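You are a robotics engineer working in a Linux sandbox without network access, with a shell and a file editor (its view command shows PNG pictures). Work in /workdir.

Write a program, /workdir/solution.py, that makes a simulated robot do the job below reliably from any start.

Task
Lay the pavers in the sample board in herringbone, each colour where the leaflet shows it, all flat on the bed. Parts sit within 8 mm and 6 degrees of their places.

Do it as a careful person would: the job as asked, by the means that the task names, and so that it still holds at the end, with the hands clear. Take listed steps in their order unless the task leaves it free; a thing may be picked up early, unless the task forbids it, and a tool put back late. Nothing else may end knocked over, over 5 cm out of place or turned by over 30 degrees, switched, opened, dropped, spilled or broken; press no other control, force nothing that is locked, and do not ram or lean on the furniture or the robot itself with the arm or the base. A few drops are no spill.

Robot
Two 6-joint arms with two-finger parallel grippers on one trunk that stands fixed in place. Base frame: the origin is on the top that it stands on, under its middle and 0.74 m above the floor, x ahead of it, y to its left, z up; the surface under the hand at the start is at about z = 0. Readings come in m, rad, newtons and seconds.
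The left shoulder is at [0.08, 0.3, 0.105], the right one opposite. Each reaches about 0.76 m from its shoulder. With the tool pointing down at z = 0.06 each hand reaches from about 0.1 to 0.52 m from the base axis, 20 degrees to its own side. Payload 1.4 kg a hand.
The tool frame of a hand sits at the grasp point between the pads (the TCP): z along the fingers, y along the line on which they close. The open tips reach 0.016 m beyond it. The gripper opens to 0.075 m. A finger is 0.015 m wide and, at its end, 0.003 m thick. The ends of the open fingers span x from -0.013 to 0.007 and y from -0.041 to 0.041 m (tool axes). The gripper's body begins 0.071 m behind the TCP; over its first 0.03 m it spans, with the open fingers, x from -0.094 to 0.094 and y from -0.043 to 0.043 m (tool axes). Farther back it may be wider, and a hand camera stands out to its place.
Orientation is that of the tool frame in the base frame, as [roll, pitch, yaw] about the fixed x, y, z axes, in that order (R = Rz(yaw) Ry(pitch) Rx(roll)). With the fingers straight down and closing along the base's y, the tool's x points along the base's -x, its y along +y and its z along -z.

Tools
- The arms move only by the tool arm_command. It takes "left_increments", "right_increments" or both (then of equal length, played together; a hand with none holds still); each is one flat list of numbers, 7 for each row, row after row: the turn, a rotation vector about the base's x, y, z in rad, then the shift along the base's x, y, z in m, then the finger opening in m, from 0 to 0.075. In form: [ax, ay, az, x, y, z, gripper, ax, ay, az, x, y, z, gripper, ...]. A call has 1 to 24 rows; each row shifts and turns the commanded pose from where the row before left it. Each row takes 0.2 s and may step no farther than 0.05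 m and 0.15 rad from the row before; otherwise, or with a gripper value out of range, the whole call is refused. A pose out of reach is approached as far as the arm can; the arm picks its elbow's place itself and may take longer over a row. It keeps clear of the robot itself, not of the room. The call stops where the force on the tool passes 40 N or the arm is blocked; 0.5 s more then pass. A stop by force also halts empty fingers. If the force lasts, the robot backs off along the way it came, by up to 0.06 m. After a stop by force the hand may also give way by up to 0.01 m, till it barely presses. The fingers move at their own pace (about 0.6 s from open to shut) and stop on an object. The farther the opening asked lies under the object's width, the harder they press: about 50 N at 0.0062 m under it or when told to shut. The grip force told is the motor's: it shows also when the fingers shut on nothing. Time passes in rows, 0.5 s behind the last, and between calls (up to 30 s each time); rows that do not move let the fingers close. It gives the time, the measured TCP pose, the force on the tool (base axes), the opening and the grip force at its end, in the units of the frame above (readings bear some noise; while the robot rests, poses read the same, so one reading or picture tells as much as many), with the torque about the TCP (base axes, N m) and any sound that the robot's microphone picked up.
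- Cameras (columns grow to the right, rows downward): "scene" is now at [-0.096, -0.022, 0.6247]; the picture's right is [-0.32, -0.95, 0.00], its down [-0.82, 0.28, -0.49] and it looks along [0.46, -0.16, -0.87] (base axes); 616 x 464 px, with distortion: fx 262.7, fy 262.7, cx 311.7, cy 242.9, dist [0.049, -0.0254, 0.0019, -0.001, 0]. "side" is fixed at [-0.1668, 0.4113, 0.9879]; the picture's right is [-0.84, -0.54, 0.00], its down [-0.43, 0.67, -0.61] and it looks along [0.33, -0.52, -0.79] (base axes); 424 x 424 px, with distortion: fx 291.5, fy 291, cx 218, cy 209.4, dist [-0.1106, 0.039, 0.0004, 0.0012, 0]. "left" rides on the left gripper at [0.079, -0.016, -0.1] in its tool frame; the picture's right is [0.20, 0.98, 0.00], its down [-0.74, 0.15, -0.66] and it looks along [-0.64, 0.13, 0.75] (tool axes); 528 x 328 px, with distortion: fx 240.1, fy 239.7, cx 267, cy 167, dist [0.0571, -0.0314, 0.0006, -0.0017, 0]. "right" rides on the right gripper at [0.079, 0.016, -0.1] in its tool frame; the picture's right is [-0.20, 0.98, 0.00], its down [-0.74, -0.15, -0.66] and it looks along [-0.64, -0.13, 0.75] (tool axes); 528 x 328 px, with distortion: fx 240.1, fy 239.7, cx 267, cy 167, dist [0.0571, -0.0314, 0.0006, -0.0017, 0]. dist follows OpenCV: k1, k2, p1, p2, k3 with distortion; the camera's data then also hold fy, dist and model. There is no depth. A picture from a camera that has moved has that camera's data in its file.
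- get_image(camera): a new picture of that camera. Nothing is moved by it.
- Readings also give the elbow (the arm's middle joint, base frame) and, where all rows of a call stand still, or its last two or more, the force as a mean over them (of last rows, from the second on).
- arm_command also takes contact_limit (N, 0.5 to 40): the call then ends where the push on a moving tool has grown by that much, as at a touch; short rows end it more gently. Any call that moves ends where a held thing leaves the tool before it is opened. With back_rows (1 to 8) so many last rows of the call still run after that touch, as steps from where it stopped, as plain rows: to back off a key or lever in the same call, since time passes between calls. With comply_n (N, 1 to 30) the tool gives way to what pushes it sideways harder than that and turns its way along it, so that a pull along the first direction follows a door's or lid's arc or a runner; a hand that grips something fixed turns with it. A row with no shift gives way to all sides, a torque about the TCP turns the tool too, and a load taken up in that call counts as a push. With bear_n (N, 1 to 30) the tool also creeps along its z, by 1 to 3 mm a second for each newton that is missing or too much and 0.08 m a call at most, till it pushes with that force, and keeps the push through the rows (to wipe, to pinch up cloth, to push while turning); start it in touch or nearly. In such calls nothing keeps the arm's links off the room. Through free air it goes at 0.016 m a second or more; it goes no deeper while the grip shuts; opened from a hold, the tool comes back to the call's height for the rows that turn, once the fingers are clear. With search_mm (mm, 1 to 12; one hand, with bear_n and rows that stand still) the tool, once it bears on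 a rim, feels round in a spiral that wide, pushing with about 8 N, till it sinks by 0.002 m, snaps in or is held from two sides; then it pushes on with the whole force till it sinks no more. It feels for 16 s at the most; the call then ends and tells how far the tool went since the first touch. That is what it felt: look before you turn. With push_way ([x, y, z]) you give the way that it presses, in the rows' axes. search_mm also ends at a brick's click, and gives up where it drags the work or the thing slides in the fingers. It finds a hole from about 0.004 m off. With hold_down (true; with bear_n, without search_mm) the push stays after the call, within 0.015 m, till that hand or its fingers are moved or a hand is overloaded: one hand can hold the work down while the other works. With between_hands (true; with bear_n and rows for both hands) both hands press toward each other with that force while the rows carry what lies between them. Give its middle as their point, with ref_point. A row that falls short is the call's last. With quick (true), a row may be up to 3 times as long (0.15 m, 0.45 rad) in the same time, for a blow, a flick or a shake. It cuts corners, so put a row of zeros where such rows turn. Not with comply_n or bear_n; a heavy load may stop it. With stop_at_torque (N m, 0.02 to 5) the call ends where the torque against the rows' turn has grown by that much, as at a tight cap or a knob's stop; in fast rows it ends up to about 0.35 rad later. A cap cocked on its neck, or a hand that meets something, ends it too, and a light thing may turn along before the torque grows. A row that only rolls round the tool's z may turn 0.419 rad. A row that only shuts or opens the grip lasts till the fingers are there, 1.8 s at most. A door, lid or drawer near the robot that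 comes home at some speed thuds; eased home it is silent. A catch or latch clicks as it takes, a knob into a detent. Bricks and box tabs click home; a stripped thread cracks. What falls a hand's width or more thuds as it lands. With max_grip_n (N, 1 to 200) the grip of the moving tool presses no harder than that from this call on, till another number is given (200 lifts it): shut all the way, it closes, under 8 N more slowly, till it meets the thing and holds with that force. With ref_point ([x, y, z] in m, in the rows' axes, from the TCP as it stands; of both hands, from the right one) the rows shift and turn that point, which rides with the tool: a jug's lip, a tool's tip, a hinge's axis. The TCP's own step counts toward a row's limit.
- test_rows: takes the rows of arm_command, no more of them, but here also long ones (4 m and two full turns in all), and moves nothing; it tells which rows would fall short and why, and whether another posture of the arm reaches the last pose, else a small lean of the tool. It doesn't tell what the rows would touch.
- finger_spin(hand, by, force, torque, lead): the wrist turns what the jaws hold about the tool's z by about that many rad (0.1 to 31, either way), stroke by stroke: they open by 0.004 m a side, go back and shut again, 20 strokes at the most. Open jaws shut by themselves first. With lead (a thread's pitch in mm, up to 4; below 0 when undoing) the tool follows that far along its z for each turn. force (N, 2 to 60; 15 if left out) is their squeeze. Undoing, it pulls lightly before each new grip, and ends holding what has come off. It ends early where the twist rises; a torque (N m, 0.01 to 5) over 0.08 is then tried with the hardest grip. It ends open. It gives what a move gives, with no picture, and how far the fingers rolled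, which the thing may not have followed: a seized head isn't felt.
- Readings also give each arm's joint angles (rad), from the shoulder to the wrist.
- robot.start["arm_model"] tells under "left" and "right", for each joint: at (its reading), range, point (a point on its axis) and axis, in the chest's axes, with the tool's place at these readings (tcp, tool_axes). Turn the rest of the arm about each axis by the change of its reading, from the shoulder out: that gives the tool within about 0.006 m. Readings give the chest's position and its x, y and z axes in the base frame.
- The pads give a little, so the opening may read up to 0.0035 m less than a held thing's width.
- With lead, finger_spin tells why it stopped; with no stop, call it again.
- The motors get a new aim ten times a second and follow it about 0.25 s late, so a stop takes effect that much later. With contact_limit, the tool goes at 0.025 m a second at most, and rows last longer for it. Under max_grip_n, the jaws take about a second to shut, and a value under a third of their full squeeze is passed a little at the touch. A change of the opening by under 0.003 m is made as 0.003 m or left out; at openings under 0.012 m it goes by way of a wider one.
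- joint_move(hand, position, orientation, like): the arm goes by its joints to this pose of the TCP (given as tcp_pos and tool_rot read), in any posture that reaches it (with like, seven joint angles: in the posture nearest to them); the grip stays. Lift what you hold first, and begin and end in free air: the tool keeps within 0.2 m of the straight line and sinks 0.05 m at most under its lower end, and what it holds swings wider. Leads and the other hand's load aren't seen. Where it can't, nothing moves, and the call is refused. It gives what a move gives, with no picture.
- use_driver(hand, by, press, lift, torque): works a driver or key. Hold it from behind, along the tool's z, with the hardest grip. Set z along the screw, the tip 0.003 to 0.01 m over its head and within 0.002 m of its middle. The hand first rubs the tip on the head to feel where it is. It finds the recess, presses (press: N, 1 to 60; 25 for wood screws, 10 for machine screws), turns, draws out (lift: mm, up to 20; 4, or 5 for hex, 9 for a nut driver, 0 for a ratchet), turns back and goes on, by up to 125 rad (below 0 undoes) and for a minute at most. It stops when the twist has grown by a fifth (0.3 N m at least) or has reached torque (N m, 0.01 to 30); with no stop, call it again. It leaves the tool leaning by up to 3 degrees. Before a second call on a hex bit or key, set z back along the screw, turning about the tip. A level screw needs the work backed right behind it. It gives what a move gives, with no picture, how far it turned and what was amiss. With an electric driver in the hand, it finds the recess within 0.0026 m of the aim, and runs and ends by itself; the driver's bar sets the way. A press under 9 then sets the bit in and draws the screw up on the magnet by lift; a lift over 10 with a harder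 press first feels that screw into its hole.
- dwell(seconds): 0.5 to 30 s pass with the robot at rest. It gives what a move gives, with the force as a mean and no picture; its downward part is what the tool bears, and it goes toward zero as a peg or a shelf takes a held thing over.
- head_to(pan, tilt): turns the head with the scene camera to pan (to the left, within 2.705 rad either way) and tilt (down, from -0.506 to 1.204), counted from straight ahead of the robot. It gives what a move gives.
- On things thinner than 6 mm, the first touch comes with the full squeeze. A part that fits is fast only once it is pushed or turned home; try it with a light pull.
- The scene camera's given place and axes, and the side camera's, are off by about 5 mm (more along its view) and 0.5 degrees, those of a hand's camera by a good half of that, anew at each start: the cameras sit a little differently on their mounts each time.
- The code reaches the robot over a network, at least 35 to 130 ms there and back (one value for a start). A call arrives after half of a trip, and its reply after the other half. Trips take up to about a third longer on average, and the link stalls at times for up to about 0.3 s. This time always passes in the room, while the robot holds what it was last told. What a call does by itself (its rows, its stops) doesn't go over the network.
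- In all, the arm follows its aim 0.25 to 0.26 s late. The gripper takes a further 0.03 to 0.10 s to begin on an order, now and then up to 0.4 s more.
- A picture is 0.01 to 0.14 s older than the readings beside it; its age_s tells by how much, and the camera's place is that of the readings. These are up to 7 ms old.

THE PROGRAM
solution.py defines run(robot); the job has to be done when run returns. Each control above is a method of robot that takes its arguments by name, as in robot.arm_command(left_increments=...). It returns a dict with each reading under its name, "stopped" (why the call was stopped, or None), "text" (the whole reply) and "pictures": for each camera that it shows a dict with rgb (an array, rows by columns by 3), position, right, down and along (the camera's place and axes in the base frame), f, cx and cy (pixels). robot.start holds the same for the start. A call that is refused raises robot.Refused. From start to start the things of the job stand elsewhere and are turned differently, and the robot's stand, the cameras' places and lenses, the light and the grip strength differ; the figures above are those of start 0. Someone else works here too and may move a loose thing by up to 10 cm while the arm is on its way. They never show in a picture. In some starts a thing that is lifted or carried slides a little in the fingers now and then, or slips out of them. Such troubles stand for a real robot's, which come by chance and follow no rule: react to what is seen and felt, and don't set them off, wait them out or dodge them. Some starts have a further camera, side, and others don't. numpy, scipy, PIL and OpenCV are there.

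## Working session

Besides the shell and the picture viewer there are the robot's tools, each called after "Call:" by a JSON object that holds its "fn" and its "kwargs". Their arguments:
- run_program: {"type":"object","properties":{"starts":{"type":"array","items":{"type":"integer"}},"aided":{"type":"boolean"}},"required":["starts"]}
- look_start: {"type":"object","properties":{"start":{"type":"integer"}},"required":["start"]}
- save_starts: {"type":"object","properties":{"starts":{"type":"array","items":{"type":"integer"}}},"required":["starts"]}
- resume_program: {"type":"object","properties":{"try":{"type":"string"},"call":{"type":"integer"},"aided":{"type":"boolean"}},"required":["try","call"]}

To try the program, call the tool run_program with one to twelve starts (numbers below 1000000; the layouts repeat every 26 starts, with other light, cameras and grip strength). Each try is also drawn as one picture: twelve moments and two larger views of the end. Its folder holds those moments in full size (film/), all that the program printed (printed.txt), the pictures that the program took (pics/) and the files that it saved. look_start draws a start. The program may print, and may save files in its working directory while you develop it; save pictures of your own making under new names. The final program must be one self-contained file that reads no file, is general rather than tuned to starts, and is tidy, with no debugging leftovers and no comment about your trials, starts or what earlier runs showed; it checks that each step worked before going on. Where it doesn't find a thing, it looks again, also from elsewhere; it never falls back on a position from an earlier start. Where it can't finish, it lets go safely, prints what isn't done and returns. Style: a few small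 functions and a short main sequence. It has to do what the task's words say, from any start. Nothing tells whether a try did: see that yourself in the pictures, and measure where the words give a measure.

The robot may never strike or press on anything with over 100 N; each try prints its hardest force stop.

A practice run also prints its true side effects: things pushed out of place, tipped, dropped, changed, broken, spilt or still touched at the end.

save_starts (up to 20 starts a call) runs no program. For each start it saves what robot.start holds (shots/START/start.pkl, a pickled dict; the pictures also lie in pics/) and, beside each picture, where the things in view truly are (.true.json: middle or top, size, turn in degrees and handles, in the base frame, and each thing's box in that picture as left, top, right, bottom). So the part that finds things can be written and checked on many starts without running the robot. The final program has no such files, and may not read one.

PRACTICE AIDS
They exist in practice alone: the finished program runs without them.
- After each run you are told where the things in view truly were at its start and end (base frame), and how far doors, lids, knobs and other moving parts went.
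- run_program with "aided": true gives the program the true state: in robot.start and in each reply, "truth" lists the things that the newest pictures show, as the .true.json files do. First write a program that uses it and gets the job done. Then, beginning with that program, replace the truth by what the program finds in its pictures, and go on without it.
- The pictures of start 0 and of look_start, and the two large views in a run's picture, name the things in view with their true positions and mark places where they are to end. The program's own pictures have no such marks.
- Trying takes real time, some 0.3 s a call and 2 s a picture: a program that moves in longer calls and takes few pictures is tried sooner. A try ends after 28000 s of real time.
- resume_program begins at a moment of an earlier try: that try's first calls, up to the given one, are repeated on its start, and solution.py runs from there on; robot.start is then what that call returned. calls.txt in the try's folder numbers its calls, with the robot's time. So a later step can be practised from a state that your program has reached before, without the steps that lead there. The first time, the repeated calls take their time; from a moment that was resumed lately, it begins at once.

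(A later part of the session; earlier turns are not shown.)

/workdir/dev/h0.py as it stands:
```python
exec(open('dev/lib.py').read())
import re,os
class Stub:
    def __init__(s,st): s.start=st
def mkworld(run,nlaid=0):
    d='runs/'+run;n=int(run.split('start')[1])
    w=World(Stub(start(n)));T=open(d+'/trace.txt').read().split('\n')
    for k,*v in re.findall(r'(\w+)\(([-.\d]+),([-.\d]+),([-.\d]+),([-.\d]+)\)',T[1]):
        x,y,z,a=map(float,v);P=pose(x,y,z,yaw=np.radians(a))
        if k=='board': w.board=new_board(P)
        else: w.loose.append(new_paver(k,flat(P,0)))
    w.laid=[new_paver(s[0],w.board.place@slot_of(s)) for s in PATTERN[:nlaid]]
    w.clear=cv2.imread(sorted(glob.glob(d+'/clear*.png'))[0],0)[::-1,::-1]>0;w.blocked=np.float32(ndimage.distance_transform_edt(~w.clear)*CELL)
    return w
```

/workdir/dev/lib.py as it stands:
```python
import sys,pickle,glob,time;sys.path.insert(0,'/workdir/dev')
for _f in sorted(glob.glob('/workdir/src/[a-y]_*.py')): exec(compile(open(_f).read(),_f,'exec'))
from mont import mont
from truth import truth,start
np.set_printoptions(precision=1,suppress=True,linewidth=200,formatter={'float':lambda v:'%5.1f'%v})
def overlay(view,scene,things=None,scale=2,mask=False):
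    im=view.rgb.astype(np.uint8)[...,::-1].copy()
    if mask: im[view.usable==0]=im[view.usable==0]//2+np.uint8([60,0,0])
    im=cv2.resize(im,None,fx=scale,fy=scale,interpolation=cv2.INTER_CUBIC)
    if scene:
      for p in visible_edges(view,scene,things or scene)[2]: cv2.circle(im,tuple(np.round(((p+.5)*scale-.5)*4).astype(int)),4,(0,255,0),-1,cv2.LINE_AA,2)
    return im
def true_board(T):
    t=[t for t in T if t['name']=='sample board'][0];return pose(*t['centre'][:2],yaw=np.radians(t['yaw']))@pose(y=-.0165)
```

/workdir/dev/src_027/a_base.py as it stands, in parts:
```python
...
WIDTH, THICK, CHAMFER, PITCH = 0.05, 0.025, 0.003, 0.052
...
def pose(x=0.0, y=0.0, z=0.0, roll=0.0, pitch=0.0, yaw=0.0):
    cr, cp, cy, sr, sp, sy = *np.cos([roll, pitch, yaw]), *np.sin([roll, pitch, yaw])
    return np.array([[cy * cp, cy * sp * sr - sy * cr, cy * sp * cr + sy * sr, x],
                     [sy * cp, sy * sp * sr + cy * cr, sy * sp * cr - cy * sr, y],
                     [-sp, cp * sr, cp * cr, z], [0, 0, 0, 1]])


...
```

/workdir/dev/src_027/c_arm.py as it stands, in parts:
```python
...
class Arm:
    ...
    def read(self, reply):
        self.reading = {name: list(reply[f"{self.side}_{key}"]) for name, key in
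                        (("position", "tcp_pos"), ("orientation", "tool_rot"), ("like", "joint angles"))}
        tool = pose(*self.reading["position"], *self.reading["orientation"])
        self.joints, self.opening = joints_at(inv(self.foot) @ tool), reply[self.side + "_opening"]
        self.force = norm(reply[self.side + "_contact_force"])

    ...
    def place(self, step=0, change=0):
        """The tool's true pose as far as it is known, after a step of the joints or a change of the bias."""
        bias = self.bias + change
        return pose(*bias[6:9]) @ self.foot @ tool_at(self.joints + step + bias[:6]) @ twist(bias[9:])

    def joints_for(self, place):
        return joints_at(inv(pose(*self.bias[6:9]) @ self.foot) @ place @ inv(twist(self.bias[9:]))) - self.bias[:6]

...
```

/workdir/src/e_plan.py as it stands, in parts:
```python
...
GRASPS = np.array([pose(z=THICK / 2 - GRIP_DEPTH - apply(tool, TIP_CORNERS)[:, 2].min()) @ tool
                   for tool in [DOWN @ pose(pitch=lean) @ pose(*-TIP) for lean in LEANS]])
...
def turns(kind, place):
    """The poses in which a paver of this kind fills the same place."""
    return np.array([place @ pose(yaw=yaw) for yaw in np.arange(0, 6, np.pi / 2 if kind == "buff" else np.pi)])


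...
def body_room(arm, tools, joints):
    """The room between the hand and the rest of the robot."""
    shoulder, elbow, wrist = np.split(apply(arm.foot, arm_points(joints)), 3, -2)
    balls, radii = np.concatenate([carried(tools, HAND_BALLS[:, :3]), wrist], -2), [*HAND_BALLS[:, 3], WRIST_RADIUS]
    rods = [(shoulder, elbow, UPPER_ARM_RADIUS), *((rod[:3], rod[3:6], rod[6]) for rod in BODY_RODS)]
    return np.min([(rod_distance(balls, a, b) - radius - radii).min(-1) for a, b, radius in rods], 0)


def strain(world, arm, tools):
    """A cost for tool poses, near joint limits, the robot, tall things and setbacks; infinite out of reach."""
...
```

Call:
{"fn": "run_program", "kwargs": {"starts": [102,128,154,180,206,232,258,284], "aided": true}}

```text
start 102: the program ran to its end; ended at 342 s after 300 calls; force stops 0; side effects: none; picture: runs/028_start102/film.png
truly, at the start (base frame, m): sample board middle [0.307, -0.311, 0.013], turned 177.0 degrees; clay paver middle [-0.004, -0.104, 0.013], turned 155.0 degrees; clay paver middle [0.077, -0.642, 0.013], turned -101.0 degrees; clay paver middle [0.442, -0.084, 0.013], turned -134.0 degrees; clay paver middle [0.442, -0.537, 0.013], turned 6.0 degrees; clay paver middle [0.14, -0.004, 0.013], turned -82.0 degrees; clay paver middle [0.229, -0.537, 0.013], turned 8.0 degrees; clay paver middle [0.278, 0.025, 0.013], turned 2.0 degrees; clay paver middle [0.196, -0.749, 0.013], turned -141.0 degrees; clay paver middle [0.504, 0.185, 0.013], turned -74.0 degrees; clay paver middle [0.378, -0.701, 0.013], turned -173.0 degrees; half paver middle [0.235, -0.103, 0.013], turned 68.0 degrees; half paver middle [0.267, -0.625, 0.013], turned 131.0 degrees; half paver middle [0.437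, 0.013, 0.013], turned -92.0 degrees; half paver middle [0.431, -0.792, 0.013], turned 15.0 degrees; leaflet middle [0.625, -0.26, 0.133], turned -93.0 degrees
truly, at the end (base frame, m): sample board middle [0.307, -0.311, 0.013], turned 177.0 degrees; clay paver middle [-0.082, -0.156, 0.013], turned 154.0 degrees; clay paver middle [0.077, -0.642, 0.013], turned -101.0 degrees; clay paver middle [0.442, -0.084, 0.013], turned -134.0 degrees; clay paver middle [0.442, -0.537, 0.013], turned 6.0 degrees; clay paver middle [0.14, -0.004, 0.013], turned -82.0 degrees; clay paver middle [0.229, -0.537, 0.013], turned 8.0 degrees; clay paver middle [0.278, 0.025, 0.013], turned 2.0 degrees; clay paver middle [0.196, -0.749, 0.013], turned -141.0 degrees; clay paver middle [0.504, 0.185, 0.013], turned -74.0 degrees; clay paver middle [0.435, -0.302, 0.025], turned 88.0 degrees; half paver middle [0.235, -0.103, 0.013], turned 68.0 degrees; half paver middle [0.267, -0.625, 0.013], turned 131.0 degrees; half paver middle [0.437, 0.013, 0.013], turned -92.0 degrees; half paver middle [0.434, -0.379, 0.025], turned -3.0 degrees; leaflet middle [0.625, -0.26, 0.133], turned -93.0 degrees
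cpu 98; 24:survey 14 + 0; 26:END 28; 31:pick failed; 36:recover True; 37:refused; 39:refused; 41:refused; 43:refused; 45:refused; 47:refused; 49:refused; 51:refused; 53:refused; 55:refused; 60:refused; 62:refused; 64:refused; 66:refused; 68:refused; 70:refused; 72:refused; 74:refused; 76:refused; 78:refused; 80:refused; 82:refused; 84:refused; 86:refused; 88:refused; 90:refused; 92:refused; 94:refused; 96:refused; 98:refused; 100:refused; 102:refused; 104:refused; 106:refused; 108:refused; 110:refused; 112:refused; 114:refused; 116:refused; 118:refused; 120:refused; 122:refused; 124:refused; 126:refused; 128:refused; 130:refused; 132:refused; 134:refused; 136:refused; 138:refused; 140:refused; 142:refused; 144:refused; 146:refused; 148:refused; 150:refused; 152:refused; 154:refused; 156:refused; 158:refused; 159:GIVEUP no red paver is within reach; 161:push; 183:recover True; 206:survey 14 + 0;

start 128: the program ran to its end; ended at 391 s after 286 calls; force stops 0; side effects: none; picture: runs/028_start128/film.png
truly, at the start (base frame, m): sample board middle [0.307, -0.311, 0.013], turned 177.0 degrees; clay paver middle [-0.004, -0.104, 0.013], turned 155.0 degrees; clay paver middle [0.077, -0.642, 0.013], turned -101.0 degrees; clay paver middle [0.442, -0.084, 0.013], turned -134.0 degrees; clay paver middle [0.442, -0.537, 0.013], turned 6.0 degrees; clay paver middle [0.14, -0.004, 0.013], turned -82.0 degrees; clay paver middle [0.229, -0.537, 0.013], turned 8.0 degrees; clay paver middle [0.278, 0.025, 0.013], turned 2.0 degrees; clay paver middle [0.196, -0.749, 0.013], turned -141.0 degrees; clay paver middle [0.504, 0.185, 0.013], turned -74.0 degrees; clay paver middle [0.378, -0.701, 0.013], turned -173.0 degrees; half paver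 middle [0.235, -0.103, 0.013], turned 68.0 degrees; half paver middle [0.267, -0.625, 0.013], turned 131.0 degrees; half paver middle [0.437, 0.013, 0.013], turned -92.0 degrees; half paver middle [0.431, -0.792, 0.013], turned 15.0 degrees; leaflet middle [0.625, -0.26, 0.133], turned -93.0 degrees
truly, at the end (base frame, m): sample board middle [0.307, -0.311, 0.013], turned 177.0 degrees; clay paver middle [0.212, -0.215, 0.025], turned 174.0 degrees; clay paver middle [0.077, -0.642, 0.013], turned -101.0 degrees; clay paver middle [0.442, -0.084, 0.013], turned -134.0 degrees; clay paver middle [0.442, -0.537, 0.013], turned 6.0 degrees; clay paver middle [0.14, -0.004, 0.013], turned -82.0 degrees; clay paver middle [0.229, -0.537, 0.013], turned 8.0 degrees; clay paver middle [0.278, 0.025, 0.013], turned 2.0 degrees; clay paver middle [0.196, -0.749, 0.013], turned -141.0 degrees; clay paver middle [0.504, 0.185, 0.013], turned -74.0 degrees; clay paver middle [0.438, -0.302, 0.025], turned 87.0 degrees; half paver middle [0.235, -0.103, 0.013], turned 68.0 degrees; half paver middle [0.267, -0.625, 0.013], turned 131.0 degrees; half paver middle [0.437, 0.013, 0.013], turned -92.0 degrees; half paver middle [0.434, -0.378, 0.025], turned -3.0 degrees; leaflet middle [0.625, -0.26, 0.133], turned -93.0 degrees
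cpu 37; 24:survey 14 + 0; 25:refused; 116:push; 138:recover True; 161:survey 13 + 1; 163:END 14; 286:laid 3

start 154: the program ran to its end; ended at 418 s after 292 calls; force stops 0; side effects: none; picture: runs/028_start154/film.png
truly, at the start (base frame, m): sample board middle [0.307, -0.311, 0.013], turned 177.0 degrees; clay paver middle [-0.004, -0.104, 0.013], turned 155.0 degrees; clay paver middle [0.077, -0.642, 0.013], turned -101.0 degrees; clay paver middle [0.442, -0.084, 0.013], turned -134.0 degrees; clay paver middle [0.442, -0.537, 0.013], turned 6.0 degrees; clay paver middle [0.14, -0.004, 0.013], turned -82.0 degrees; clay paver middle [0.229, -0.537, 0.013], turned 8.0 degrees; clay paver middle [0.278, 0.025, 0.013], turned 2.0 degrees; clay paver middle [0.196, -0.749, 0.013], turned -141.0 degrees; clay paver middle [0.504, 0.185, 0.013], turned -74.0 degrees; clay paver middle [0.378, -0.701, 0.013], turned -173.0 degrees; half paver middle [0.235, -0.103, 0.013], turned 68.0 degrees; half paver middle [0.267, -0.625, 0.013], turned 131.0 degrees; half paver middle [0.437, 0.013, 0.013], turned -92.0 degrees; half paver middle [0.431, -0.792, 0.013], turned 15.0 degrees; leaflet middle [0.625, -0.26, 0.133], turned -93.0 degrees
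truly, at the end (base frame, m): sample board middle [0.307, -0.311, 0.013], turned 177.0 degrees; clay paver middle [0.21, -0.212, 0.025], turned 177.0 degrees; clay paver middle [0.077, -0.642, 0.013], turned -101.0 degrees; clay paver middle [0.442, -0.084, 0.013], turned -134.0 degrees; clay paver middle [0.442, -0.537, 0.013], turned 6.0 degrees; clay paver middle [0.14, -0.004, 0.013], turned -82.0 degrees; clay paver middle [0.229, -0.537, 0.013], turned 8.0 degrees; clay paver middle [0.278, 0.025, 0.013], turned 2.0 degrees; clay paver middle [0.196, -0.749, 0.013], turned -141.0 degrees; clay paver middle [0.504, 0.185, 0.013], turned -74.0 degrees; clay paver middle [0.438, -0.302, 0.025], turned 87.0 degrees; half paver middle [0.235, -0.103, 0.013], turned 68.0 degrees; half paver middle [0.267, -0.625, 0.013], turned 131.0 degrees; half paver middle [0.437, 0.013, 0.013], turned -92.0 degrees; half paver middle [0.431, -0.379, 0.025], turned -2.0 degrees; leaflet middle [0.625, -0.26, 0.133], turned -93.0 degrees
cpu 38; 24:survey 14 + 0; 26:END 28; 111:push; 135:recover True; 158:survey 13 + 1; 160:END 14; 292:laid 3

start 180: the program ran to its end; ended at 421 s after 291 calls; force stops 0; side effects: none; picture: runs/028_start180/film.png
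truly, at the start (base frame, m): sample board middle [0.307, -0.311, 0.013], turned 177.0 degrees; clay paver middle [-0.004, -0.104, 0.013], turned 155.0 degrees; clay paver middle [0.077, -0.642, 0.013], turned -101.0 degrees; clay paver middle [0.442, -0.084, 0.013], turned -134.0 degrees; clay paver middle [0.442, -0.537, 0.013], turned 6.0 degrees; clay paver middle [0.14, -0.004, 0.013], turned -82.0 degrees; clay paver middle [0.229, -0.537, 0.013], turned 8.0 degrees; clay paver middle [0.278, 0.025, 0.013], turned 2.0 degrees; clay paver middle [0.196, -0.749, 0.013], turned -141.0 degrees; clay paver middle [0.504, 0.185, 0.013], turned -74.0 degrees; clay paver middle [0.378, -0.701, 0.013], turned -173.0 degrees; half paver middle [0.235, -0.103, 0.013], turned 68.0 degrees; half paver middle [0.267, -0.625, 0.013], turned 131.0 degrees; half paver middle [0.437, 0.013, 0.013], turned -92.0 degrees; half paver middle [0.431, -0.792, 0.013], turned 15.0 degrees; leaflet middle [0.625, -0.26, 0.133], turned -93.0 degrees
truly, at the end (base frame, m): sample board middle [0.307, -0.311, 0.013], turned 177.0 degrees; clay paver middle [0.211, -0.214, 0.025], turned 174.0 degrees; clay paver middle [0.077, -0.642, 0.013], turned -101.0 degrees; clay paver middle [0.442, -0.084, 0.013], turned -134.0 degrees; clay paver middle [0.442, -0.537, 0.013], turned 6.0 degrees; clay paver middle [0.14, -0.004, 0.013], turned -82.0 degrees; clay paver middle [0.229, -0.537, 0.013], turned 8.0 degrees; clay paver middle [0.278, 0.025, 0.013], turned 2.0 degrees; clay paver middle [0.196, -0.749, 0.013], turned -141.0 degrees; clay paver middle [0.504, 0.185, 0.013], turned -74.0 degrees; clay paver middle [0.437, -0.301, 0.025], turned 87.0 degrees; half paver middle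 [0.235, -0.103, 0.013], turned 68.0 degrees; half paver middle [0.267, -0.625, 0.013], turned 131.0 degrees; half paver middle [0.437, 0.013, 0.013], turned -92.0 degrees; half paver middle [0.431, -0.378, 0.025], turned -93.0 degrees; leaflet middle [0.625, -0.26, 0.133], turned -93.0 degrees
cpu 38; 24:survey 14 + 0; 25:refused; 113:push; 136:recover True; 159:survey 13 + 1; 161:END 14; 291:laid 3

start 206: the program ran to its end; ended at 407 s after 287 calls; force stops 0; side effects: none; picture: runs/028_start206/film.png
truly, at the start (base frame, m): sample board middle [0.307, -0.311, 0.013], turned 177.0 degrees; clay paver middle [-0.004, -0.104, 0.013], turned 155.0 degrees; clay paver middle [0.077, -0.642, 0.013], turned -101.0 degrees; clay paver middle [0.442, -0.084, 0.013], turned -134.0 degrees; clay paver middle [0.442, -0.537, 0.013], turned 6.0 degrees; clay paver middle [0.14, -0.004, 0.013], turned -82.0 degrees; clay paver middle [0.229, -0.537, 0.013], turned 8.0 degrees; clay paver middle [0.278, 0.025, 0.013], turned 2.0 degrees; clay paver middle [0.196, -0.749, 0.013], turned -141.0 degrees; clay paver middle [0.504, 0.185, 0.013], turned -74.0 degrees; clay paver middle [0.378, -0.701, 0.013], turned -173.0 degrees; half paver middle [0.235, -0.103, 0.013], turned 68.0 degrees; half paver middle [0.267, -0.625, 0.013], turned 131.0 degrees; half paver middle [0.437, 0.013, 0.013], turned -92.0 degrees; half paver middle [0.431, -0.792, 0.013], turned 15.0 degrees; leaflet middle [0.625, -0.26, 0.133], turned -93.0 degrees
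truly, at the end (base frame, m): sample board middle [0.307, -0.311, 0.013], turned 177.0 degrees; clay paver middle [0.209, -0.212, 0.025], turned 177.0 degrees; clay paver middle [0.077, -0.642, 0.013], turned -101.0 degrees; clay paver middle [0.442, -0.084, 0.013], turned -134.0 degrees; clay paver middle [0.442, -0.537, 0.013], turned 6.0 degrees; clay paver middle [0.14, -0.004, 0.013], turned -82.0 degrees; clay paver middle [0.229, -0.537, 0.013], turned 8.0 degrees; clay paver middle [0.278, 0.025, 0.013], turned 2.0 degrees; clay paver middle [0.196, -0.749, 0.013], turned -141.0 degrees; clay paver middle [0.504, 0.185, 0.013], turned -74.0 degrees; clay paver middle [0.438, -0.297, 0.025], turned 87.0 degrees; half paver middle [0.235, -0.103, 0.013], turned 68.0 degrees; half paver middle [0.267, -0.625, 0.013], turned 131.0 degrees; half paver middle [0.437, 0.013, 0.013], turned -92.0 degrees; half paver middle [0.431, -0.375, 0.025], turned -93.0 degrees; leaflet middle [0.625, -0.26, 0.133], turned -93.0 degrees
cpu 37; 24:survey 14 + 0; 25:refused; 109:push; 133:recover True; 156:survey 13 + 1; 158:END 14; 287:laid 3

start 232: the program ran to its end; ended at 440 s after 280 calls; force stops 0; side effects: none; picture: runs/028_start232/film.png
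truly, at the start (base frame, m): sample board middle [0.307, -0.311, 0.013], turned 177.0 degrees; clay paver middle [-0.004, -0.104, 0.013], turned 155.0 degrees; clay paver middle [0.077, -0.642, 0.013], turned -101.0 degrees; clay paver middle [0.442, -0.084, 0.013], turned -134.0 degrees; clay paver middle [0.442, -0.537, 0.013], turned 6.0 degrees; clay paver middle [0.14, -0.004, 0.013], turned -82.0 degrees; clay paver middle [0.229, -0.537, 0.013], turned 8.0 degrees; clay paver middle [0.278, 0.025, 0.013], turned 2.0 degrees; clay paver middle [0.196, -0.749, 0.013], turned -141.0 degrees; clay paver middle [0.504, 0.185, 0.013], turned -74.0 degrees; clay paver middle [0.378, -0.701, 0.013], turned -173.0 degrees; half paver middle [0.235, -0.103, 0.013], turned 68.0 degrees; half paver middle [0.267, -0.625, 0.013], turned 131.0 degrees; half paver middle [0.437, 0.013, 0.013], turned -92.0 degrees; half paver middle [0.431, -0.792, 0.013], turned 15.0 degrees; leaflet middle [0.625, -0.26, 0.133], turned -93.0 degrees
truly, at the end (base frame, m): sample board middle [0.307, -0.311, 0.013], turned 177.0 degrees; clay paver middle [0.209, -0.212, 0.025], turned 176.0 degrees; clay paver middle [0.077, -0.642, 0.013], turned -101.0 degrees; clay paver middle [0.442, -0.084, 0.013], turned -134.0 degrees; clay paver middle [0.442, -0.537, 0.013], turned 6.0 degrees; clay paver middle [0.14, -0.004, 0.013], turned -82.0 degrees; clay paver middle [0.229, -0.537, 0.013], turned 8.0 degrees; clay paver middle [0.278, 0.025, 0.013], turned 2.0 degrees; clay paver middle [0.196, -0.749, 0.013], turned -141.0 degrees; clay paver middle [0.504, 0.185, 0.013], turned -74.0 degrees; clay paver middle [0.437, -0.301, 0.025], turned 87.0 degrees; half paver middle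 [0.235, -0.103, 0.013], turned 68.0 degrees; half paver middle [0.267, -0.625, 0.013], turned 131.0 degrees; half paver middle [0.437, 0.013, 0.013], turned -92.0 degrees; half paver middle [0.432, -0.379, 0.025], turned -91.0 degrees; leaflet middle [0.625, -0.26, 0.133], turned -93.0 degrees
cpu 62; 24:survey 14 + 0; 25:refused; 103:push; 131:recover True; 154:survey 14 + 1; 162:pick failed; 167:recover True; 190:survey 13 + 1; 280:laid 3

start 258: the program ran to its end; ended at 355 s after 256 calls; force stops 0; side effects: none; picture: runs/028_start258/film.png
truly, at the start (base frame, m): sample board middle [0.307, -0.311, 0.013], turned 177.0 degrees; clay paver middle [-0.004, -0.104, 0.013], turned 155.0 degrees; clay paver middle [0.077, -0.642, 0.013], turned -101.0 degrees; clay paver middle [0.442, -0.084, 0.013], turned -134.0 degrees; clay paver middle [0.442, -0.537, 0.013], turned 6.0 degrees; clay paver middle [0.14, -0.004, 0.013], turned -82.0 degrees; clay paver middle [0.229, -0.537, 0.013], turned 8.0 degrees; clay paver middle [0.278, 0.025, 0.013], turned 2.0 degrees; clay paver middle [0.196, -0.749, 0.013], turned -141.0 degrees; clay paver middle [0.504, 0.185, 0.013], turned -74.0 degrees; clay paver middle [0.378, -0.701, 0.013], turned -173.0 degrees; half paver middle [0.235, -0.103, 0.013], turned 68.0 degrees; half paver middle [0.267, -0.625, 0.013], turned 131.0 degrees; half paver middle [0.437, 0.013, 0.013], turned -92.0 degrees; half paver middle [0.431, -0.792, 0.013], turned 15.0 degrees; leaflet middle [0.625, -0.26, 0.133], turned -93.0 degrees
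truly, at the end (base frame, m): sample board middle [0.307, -0.311, 0.013], turned 177.0 degrees; clay paver middle [0.211, -0.211, 0.025], turned 177.0 degrees; clay paver middle [0.077, -0.642, 0.013], turned -101.0 degrees; clay paver middle [0.442, -0.084, 0.013], turned -134.0 degrees; clay paver middle [0.442, -0.537, 0.013], turned 6.0 degrees; clay paver middle [0.14, -0.004, 0.013], turned -82.0 degrees; clay paver middle [0.229, -0.537, 0.013], turned 8.0 degrees; clay paver middle [0.278, 0.025, 0.013], turned 2.0 degrees; clay paver middle [0.196, -0.749, 0.013], turned -141.0 degrees; clay paver middle [0.504, 0.185, 0.013], turned -74.0 degrees; clay paver middle [0.438, -0.302, 0.025], turned 87.0 degrees; half paver middle [0.235, -0.103, 0.013], turned 68.0 degrees; half paver middle [0.267, -0.625, 0.013], turned 131.0 degrees; half paver middle [0.437, 0.013, 0.013], turned -92.0 degrees; half paver middle [0.433, -0.379, 0.025], turned -5.0 degrees; leaflet middle [0.625, -0.26, 0.133], turned -93.0 degrees
cpu 36; 24:survey 14 + 0; 26:END 28; 110:push; 134:recover True; 157:survey 13 + 1; 256:laid 3

start 284: the program ran to its end; ended at 358 s after 254 calls; force stops 0; side effects: none; picture: runs/028_start284/film.png
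truly, at the start (base frame, m): sample board middle [0.307, -0.311, 0.013], turned 177.0 degrees; clay paver middle [-0.004, -0.104, 0.013], turned 155.0 degrees; clay paver middle [0.077, -0.642, 0.013], turned -101.0 degrees; clay paver middle [0.442, -0.084, 0.013], turned -134.0 degrees; clay paver middle [0.442, -0.537, 0.013], turned 6.0 degrees; clay paver middle [0.14, -0.004, 0.013], turned -82.0 degrees; clay paver middle [0.229, -0.537, 0.013], turned 8.0 degrees; clay paver middle [0.278, 0.025, 0.013], turned 2.0 degrees; clay paver middle [0.196, -0.749, 0.013], turned -141.0 degrees; clay paver middle [0.504, 0.185, 0.013], turned -74.0 degrees; clay paver middle [0.378, -0.701, 0.013], turned -173.0 degrees; half paver middle [0.235, -0.103, 0.013], turned 68.0 degrees; half paver middle [0.267, -0.625, 0.013], turned 131.0 degrees; half paver middle [0.437, 0.013, 0.013], turned -92.0 degrees; half paver middle [0.431, -0.792, 0.013], turned 15.0 degrees; leaflet middle [0.625, -0.26, 0.133], turned -93.0 degrees
truly, at the end (base frame, m): sample board middle [0.307, -0.311, 0.013], turned 177.0 degrees; clay paver middle [0.21, -0.212, 0.025], turned 177.0 degrees; clay paver middle [0.077, -0.642, 0.013], turned -101.0 degrees; clay paver middle [0.442, -0.084, 0.013], turned -134.0 degrees; clay paver middle [0.442, -0.537, 0.013], turned 6.0 degrees; clay paver middle [0.14, -0.004, 0.013], turned -82.0 degrees; clay paver middle [0.229, -0.537, 0.013], turned 8.0 degrees; clay paver middle [0.278, 0.025, 0.013], turned 2.0 degrees; clay paver middle [0.196, -0.749, 0.013], turned -141.0 degrees; clay paver middle [0.504, 0.185, 0.013], turned -74.0 degrees; clay paver middle [0.438, -0.303, 0.025], turned 86.0 degrees; half paver middle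 [0.235, -0.103, 0.013], turned 68.0 degrees; half paver middle [0.267, -0.625, 0.013], turned 131.0 degrees; half paver middle [0.437, 0.013, 0.013], turned -92.0 degrees; half paver middle [0.434, -0.38, 0.025], turned -3.0 degrees; leaflet middle [0.625, -0.26, 0.133], turned -93.0 degrees
cpu 35; 24:survey 14 + 0; 25:refused; 110:push; 134:recover True; 157:survey 13 + 1; 254:laid 3
```

```bash
cd /workdir && for r in runs/018_* runs/021_* runs/022_* runs/027_*; do awk -v r=${r##*/} '/ pick (left|right)/{n++;p=$0} /pick failed/{split(p,a," "); print r,"pick#"n,a[4],a[5]; f=1} f&&/fallen/{print "      ",$4,$5; f=0}' $r/trace.txt; done | head -70; awk '$1>=26 && $1<=66' runs/028_start102/trace.txt | grep -v refused | cut -c1-170
```

```text
018_start0 pick#4 right buff(0.144,-0.206,0.013,-28)
       0.89 buff(0.144,-0.209,0.013,-27)
018_start0 pick#8 left dark(0.500,0.214,0.013,-18)
       0.71 dark(0.581,0.209,0.013,-20)
018_start10 pick#5 left red(0.362,0.446,0.013,-2)
       0.81 red(0.452,0.474,0.013,-3)
018_start13 pick#16 left dark(0.459,0.554,0.013,-18)
       0.86 dark(0.459,0.556,0.013,-17)
018_start19 pick#3 left dark(0.159,-0.121,0.013,-45)
       0.84 dark(0.151,-0.225,0.013,-45)
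018_start19 pick#17 left dark(-0.117,0.361,0.013,90)
       0.10 dark(-0.237,0.360,0.013,90)
018_start19 pick#18 right dark(-0.117,-0.362,0.013,-90)
       0.07 dark(-0.261,-0.343,0.013,-64)
018_start24 pick#2 right dark(0.283,0.017,0.013,1)
       0.54 dark(0.272,0.096,0.013,13)
018_start7 pick#2 right dark(0.425,-0.214,0.013,116)
       0.87 dark(0.434,-0.149,0.013,115)
018_start7 pick#22 left red(0.162,-0.090,0.013,179)
       0.91 red(0.165,-0.084,0.013,178)
018_start7 pick#23 left red(0.165,-0.084,0.013,-2)
       0.88 red(0.162,-0.081,0.013,-1)
021_start0 pick#1 right buff(0.240,0.067,0.013,-3)
       0.58 buff(0.168,0.016,0.013,-6)
021_start0 pick#9 left dark(0.501,0.215,0.013,-18)
       0.70 dark(0.505,0.213,0.013,-19)
021_start1 pick#11 right red(0.496,-0.021,0.013,-84)
       0.85 red(0.493,-0.023,0.013,-84)
021_start1 pick#14 right dark(0.114,-0.007,0.013,76)
       0.89 dark(0.115,-0.007,0.013,76)
021_start1 pick#18 left buff(0.517,0.255,0.013,7)
       0.90 buff(0.519,0.254,0.013,8)
021_start1 pick#21 right buff(0.500,-0.573,0.013,-3)
       0.91 buff(0.504,-0.574,0.013,-3)
021_start11 pick#3 right dark(0.340,-0.645,0.013,-63)
       0.83 dark(0.337,-0.646,0.013,-62)
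021_start19 pick#6 left dark(0.411,0.057,0.031,0)
       0.89 dark(0.418,0.055,0.025,1)
021_start19 pick#7 right dark(0.417,0.052,0.035,15)
       0.79 dark(0.420,0.059,0.025,4)
021_start20 pick#3 left dark(0.185,0.637,0.013,100)
       0.84 dark(0.233,0.710,0.013,88)
021_start20 pick#9 left red(0.418,0.613,0.013,-3)
       0.90 red(0.420,0.614,0.013,-3)
021_start21 pick#17 left buff(0.142,0.195,0.013,24)
       0.91 buff(0.138,0.194,0.013,24)
021_start25 pick#14 left buff(0.573,0.144,0.013,95)
       0.85 buff(0.579,0.144,0.013,95)
021_start5 pick#4 right buff(0.084,-0.129,0.013,-3)
       0.90 buff(0.078,-0.137,0.013,-3)
021_start6 pick#2 left dark(0.504,0.103,0.013,-22)
       0.68 dark(0.507,0.101,0.013,-21)
021_start6 pick#15 left red(0.578,0.291,0.013,-9)
       0.90 red(0.579,0.288,0.013,-10)
021_start6 pick#16 left red(0.533,0.297,0.013,-10)
       0.89 red(0.534,0.297,0.013,-11)
021_start6 pick#17 left red(0.534,0.297,0.013,-11)
       0.86 red(0.532,0.298,0.013,-11)
022_start10 pick#6 left red(0.317,-0.059,0.013,-5)
       0.75 red(0.320,-0.058,0.013,-5)
022_start10 pick#10 left dark(0.130,-0.120,0.013,0)
       0.87 dark(0.128,-0.118,0.013,1)
022_start10 pick#12 left red(0.320,-0.058,0.013,-5)
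       0.89 red(0.320,-0.058,0.013,-5)
022_start13 pick#7 left dark(0.465,-0.024,0.013,1)
       0.55 dark(0.451,-0.024,0.013,-2)
022_start13 pick#13 left dark(0.451,-0.024,0.013,-2)
       0.71 dark(0.471,-0.031,0.013,-0)
022_start15 pick#1 left buff(0.389,0.399,0.013,32)
       0.89 buff(0.437,0.342,0.013,32)
  26   32.3   test []
  26   32.3 pick left red(-0.005,-0.100,0.013,-25) lean -0.15 q [-93.6  33.9  81.0  62.0   8.0  68.9]
  26   32.3 !! END 28
  31   56.0   align cam [  4.2  -0.4  -0.6  -0.2   0.2   0.4] 0.06 sd [  8.9   8.3   4.2   2.0   1.9   2.2]
  31   56.0 !! pick failed
  35   59.5   align cam [ 20.6   6.5  -4.1  -1.7   1.8   1.1] 0.91 sd [  7.1   4.8   7.2   1.5   1.5   1.1]
  36   59.5   align held [ -0.1   1.4   0.0   0.0   0.0  -3.1] 0.89 sd [  0.2   0.5   0.0   0.0   0.0   0.7]
  36   59.5 fallen 0.89 red(-0.095,-0.154,0.013,-25) tilt 0 true(-0.082,-0.156,0.013,154,tilt 0) 0
  36   59.5 !! recover True
  37   59.5   test ['row 19, 20, 21, 22, 23, 24 (row 19: the arm would meet the other arm; short by 0.01 m and 0.017 rad;']
  38   59.5   test []
  39   59.5   test ['row 19, 20, 21, 22, 23, 24 (row 19: the arm would meet the other arm; short by 0.039 m and 0.087 rad']
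  40   59.5   test []
  41   59.5   test ['row 20, 21, 22, 23, 24 (row 20: the arm would meet the other arm; short by 0.094 m and 0.192 rad; no']
  42   59.5   test []
  43   59.5   test ['row 20, 21, 22, 23, 24 (row 20: the arm would meet the other arm; short by 0.124 m and 0.262 rad; no']
  44   59.5   test []
  45   59.5   test ['row 19, 20, 21, 22, 23, 24 (row 19: the arm would meet the other arm; short by 0.128 m and 0.262 rad']
  46   59.5   test []
  47   59.5   test ['row 20, 21, 22, 23, 24 (row 20: the arm would meet the other arm; short by 0.075 m and 0.157 rad; no']
  48   59.5   test []
  49   59.5   test ['row 19, 20, 21, 22, 23, 24 (row 19: the arm would meet the other arm; short by 0.011 m and 0.017 rad']
  50   59.5   test []
  51   59.5   test ['row 19, 20, 21, 22, 23, 24 (row 19: the arm would meet the other arm; short by 0.027 m and 0.052 rad']
  52   59.5   test []
  53   59.5   test ['row 20, 21, 22, 23, 24 (row 20: the arm would meet the other arm; short by 0.121 m and 0.262 rad; no']
  54   59.5   test []
  55   59.5   test ['row 19, 20, 21, 22, 23, 24 (row 19: the arm would meet the other arm; short by 0.108 m and 0.227 rad']
  56   59.5   test []
  60   79.3   test ["row 17, 18, 19, 20 (row 17: the arm would meet the robot's body; short by 0.03 m and 0.0 rad; no cle"]
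  61   79.3   test []
  62   79.3   test ['row 15, 16, 17, 18, 19, 20 (row 15: the arm would meet the other arm; short by 0.046 m and 0.105 rad']
  63   79.3   test []
  64   79.3   test ['row 15, 16, 17, 18, 19, 20 (row 15: the arm would meet the other arm; short by 0.007 m and 0.017 rad']
  65   79.3   test []
  66   79.3   test ['row 16, 17, 18, 19, 20 (row 16: the arm would meet the other arm; short by 0.129 m and 0.262 rad; no']
```

```bash
cd /workdir && cat > dev/p3.py <<'E'
exec(open('dev/h0.py').read())
L=pickle.load(open('runs/028_start102/log.pkl','rb'))
from collections import Counter
print(Counter((a[:5],b.split(';')[0].split(': ')[1]) for n,k,o in L[36:160] if n=='test_rows' for a,b in o.items() if 'short' in a))
start=lambda n:L[0][2]
w=mkworld('028_start102',0)
p=[p for p in w.loose if abs(p.place[0,3])<.02][0]
np.set_printoptions(formatter={'float':lambda v:'%6.1f'%v})
for x,y in ((-.095,-.154),(-.082,-.156)):
 p.place=pose(x,y,THICK/2,yaw=np.radians(155))
 for arm in w.arms:
  for t,T in enumerate(turns('red',p.place)):
    for off in (-.028,0,.028):
        tools=T@pose(x=off)@GRASPS
        print(arm.side,t,'%5.0f'%(off*1e3),'room',body_room(arm,tools,arm.joints_for(tools))*1e3,'cost',strain(w,arm,tools),np.degrees(arm.joints_for(tools[0])))
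print(L[0][2]['arm_model']['right']['range'])
E
python dev/p3.py
```

```text
Counter({('left ', 'the arm would meet the other arm'): 55, ('right', "the arm would meet the robot's body"): 5})
left 0   -28 room [  64.1   61.9   66.6   70.5   71.0   46.8   26.8] cost [   1.1    0.9    1.0    1.0    1.0    inf    inf] [-110.5   51.4   52.3   76.4   -0.0  -94.5]
left 0     0 room [  60.9   64.2   74.1   79.1   80.1   59.8   37.9] cost [   1.4    1.2    1.2    1.2    1.3    inf    inf] [-113.8   50.9   53.1   76.0   -0.0  -91.2]
left 0    28 room [  62.3   70.9   85.3   87.1   87.7   60.3   54.7] cost [   1.5    1.4    1.5    inf    inf    inf    inf] [-117.2   51.0   53.0   76.0   -0.0  -87.8]
left 1   -28 room [  71.6   66.5   49.3   33.3   18.2   62.8   59.5] cost [   inf    inf    inf    inf    inf    inf    inf] [-107.2   52.5   50.3   77.2   -0.0   82.2]
left 1     0 room [  60.1   43.1   25.8    9.6   -6.1   70.1   61.8] cost [   inf    inf    inf    inf    inf    inf    1.6] [-103.9   54.2   47.1   78.7   -0.0   78.9]
left 1    28 room [  38.1   21.6    4.6  -11.5  -27.7   54.6   68.5] cost [   inf    inf    inf    inf    inf    inf    1.7] [-100.7   56.8   42.3   80.9   -0.0   75.7]
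right 0   -28 room [  28.3   38.6   46.0   50.1   50.8   15.6    2.4] cost [   inf    inf    inf    inf    inf    inf    2.7] [ 137.8   -5.8  132.3   53.5    0.0   17.2]
right 0     0 room [  47.5   56.4   61.5   62.4   59.5   35.0   20.2] cost [   inf    inf    inf    inf    inf    inf    inf] [ 139.7    0.2  126.6   53.2    0.0   15.3]
right 0    28 room [  62.3   71.4   75.2   71.8   63.9   56.6   42.2] cost [   inf    inf    inf    inf    inf    inf    inf] [ 141.2    5.9  120.5   53.5    0.0   13.8]
right 1   -28 room [  65.7   56.6   47.8   23.0   -4.1   58.9   55.3] cost [   inf    inf    inf    inf    inf    inf    inf] [ 135.4  -12.0  137.4   54.6    0.0 -160.4]
right 1     0 room [  38.2   29.7   22.4    9.6   -9.0   50.3   54.8] cost [   inf    inf    inf    inf    inf    inf    inf] [ 132.3  -18.6  142.0   56.6    0.0 -157.3]
right 1    28 room [  10.9    3.7   -1.7  -11.5  -27.7   22.6   37.4] cost [   inf    inf    inf    inf    inf    inf    inf] [ 128.1  -25.5  146.1   59.4    0.0 -153.1]
left 0   -28 room [  61.7   58.8   61.1   64.7   64.6   43.1   24.6] cost [   0.8    0.7    0.7    0.8    0.8    inf    inf] [-108.9   50.5   53.8   75.7   -0.0  -96.1]
left 0     0 room [  58.1   59.0   66.8   71.3   72.6   53.4   32.1] cost [   1.0    1.0    1.0    1.0    1.1    inf    inf] [-112.3   49.8   55.1   75.1   -0.0  -92.7]
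left 0    28 room [  57.5   63.9   76.6   79.6   80.1   58.0   46.7] cost [   1.2    1.2    1.2    1.2    inf    inf    inf] [-115.7   49.6   55.4   75.0   -0.0  -89.3]
left 1   -28 room [  68.2   55.8   38.6   22.5    7.1   62.1   56.3] cost [   inf    inf    inf    inf    inf    1.4    1.3] [-105.6   51.8   51.5   76.7   -0.0   80.6]
left 1     0 room [  50.0   33.2   16.0   -0.2  -16.2   66.9   60.8] cost [   inf    inf    inf    inf    inf    1.7    1.3] [-102.3   53.8   47.8   78.4   -0.0   77.3]
left 1    28 room [  29.1   13.0   -3.6  -19.4  -35.4   45.2   60.7] cost [   inf    inf    inf    inf    inf    inf    1.3] [ -99.2   56.7   42.5   80.8   -0.0   74.2]
right 0   -28 room [  22.8   32.8   40.5   45.2   47.1   11.2   -0.2] cost [   inf    inf    inf    inf    inf    inf    3.1] [ 135.9   -8.3  134.4   53.9    0.0   19.1]
right 0     0 room [  40.6   50.0   56.0   58.2   56.9   28.1   14.2] cost [   inf    inf    inf    inf    inf    inf    inf] [ 138.1   -2.2  129.0   53.2    0.0   16.9]
right 0    28 room [  57.5   63.7   70.4   68.9   63.2   48.6   34.1] cost [   inf    inf    inf    inf    inf    inf    inf] [ 139.8    3.6  123.1   53.3    0.0   15.2]
right 1   -28 room [  53.6   44.8   37.8   20.0   -5.6   57.5   50.6] cost [   inf    inf    inf    inf    inf    inf    inf] [ 133.1  -14.6  139.3   55.3    0.0 -158.1]
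right 1     0 room [  26.2   18.3   13.2   -0.2  -16.2   38.2   52.3] cost [   inf    inf    inf    inf    inf    inf    inf] [ 129.4  -21.2  143.7   57.6    0.0 -154.4]
right 1    28 room [  -0.7   -7.1   -9.7  -19.4  -35.4   10.7   25.4] cost [   inf    inf    inf    inf    inf    inf    inf] [ 124.4  -28.1  147.4   60.7    0.0 -149.4]
[[-2.58309, 3.01942], [-1.53589, 2.05949], [0.0, 0.0], [0.03491, 3.05433], [-1.53589, 1.53589], [0.03491, 3.10669], [-2.05949, 2.05949]]
```

```bash
cd /workdir; ls; cat dev/mk.sh; wc -l src/*.py; ls runs | tail -5
```

```text
__pycache__
dev
pics
runs
shots
solution.py
src
start0
#!/bin/bash
cd /workdir; cat src/[a-y]_*.py > solution.py; [ "$1" = clean ] || cat src/z_debug.py >> solution.py; python -m py_compile solution.py && wc -l solution.py
   86 src/a_base.py
  293 src/b_vision.py
  299 src/c_arm.py
  178 src/d_world.py
  197 src/e_plan.py
  379 src/f_steps.py
  102 src/z_debug.py
 1534 total
028_start180
028_start206
028_start232
028_start258
028_start284
```

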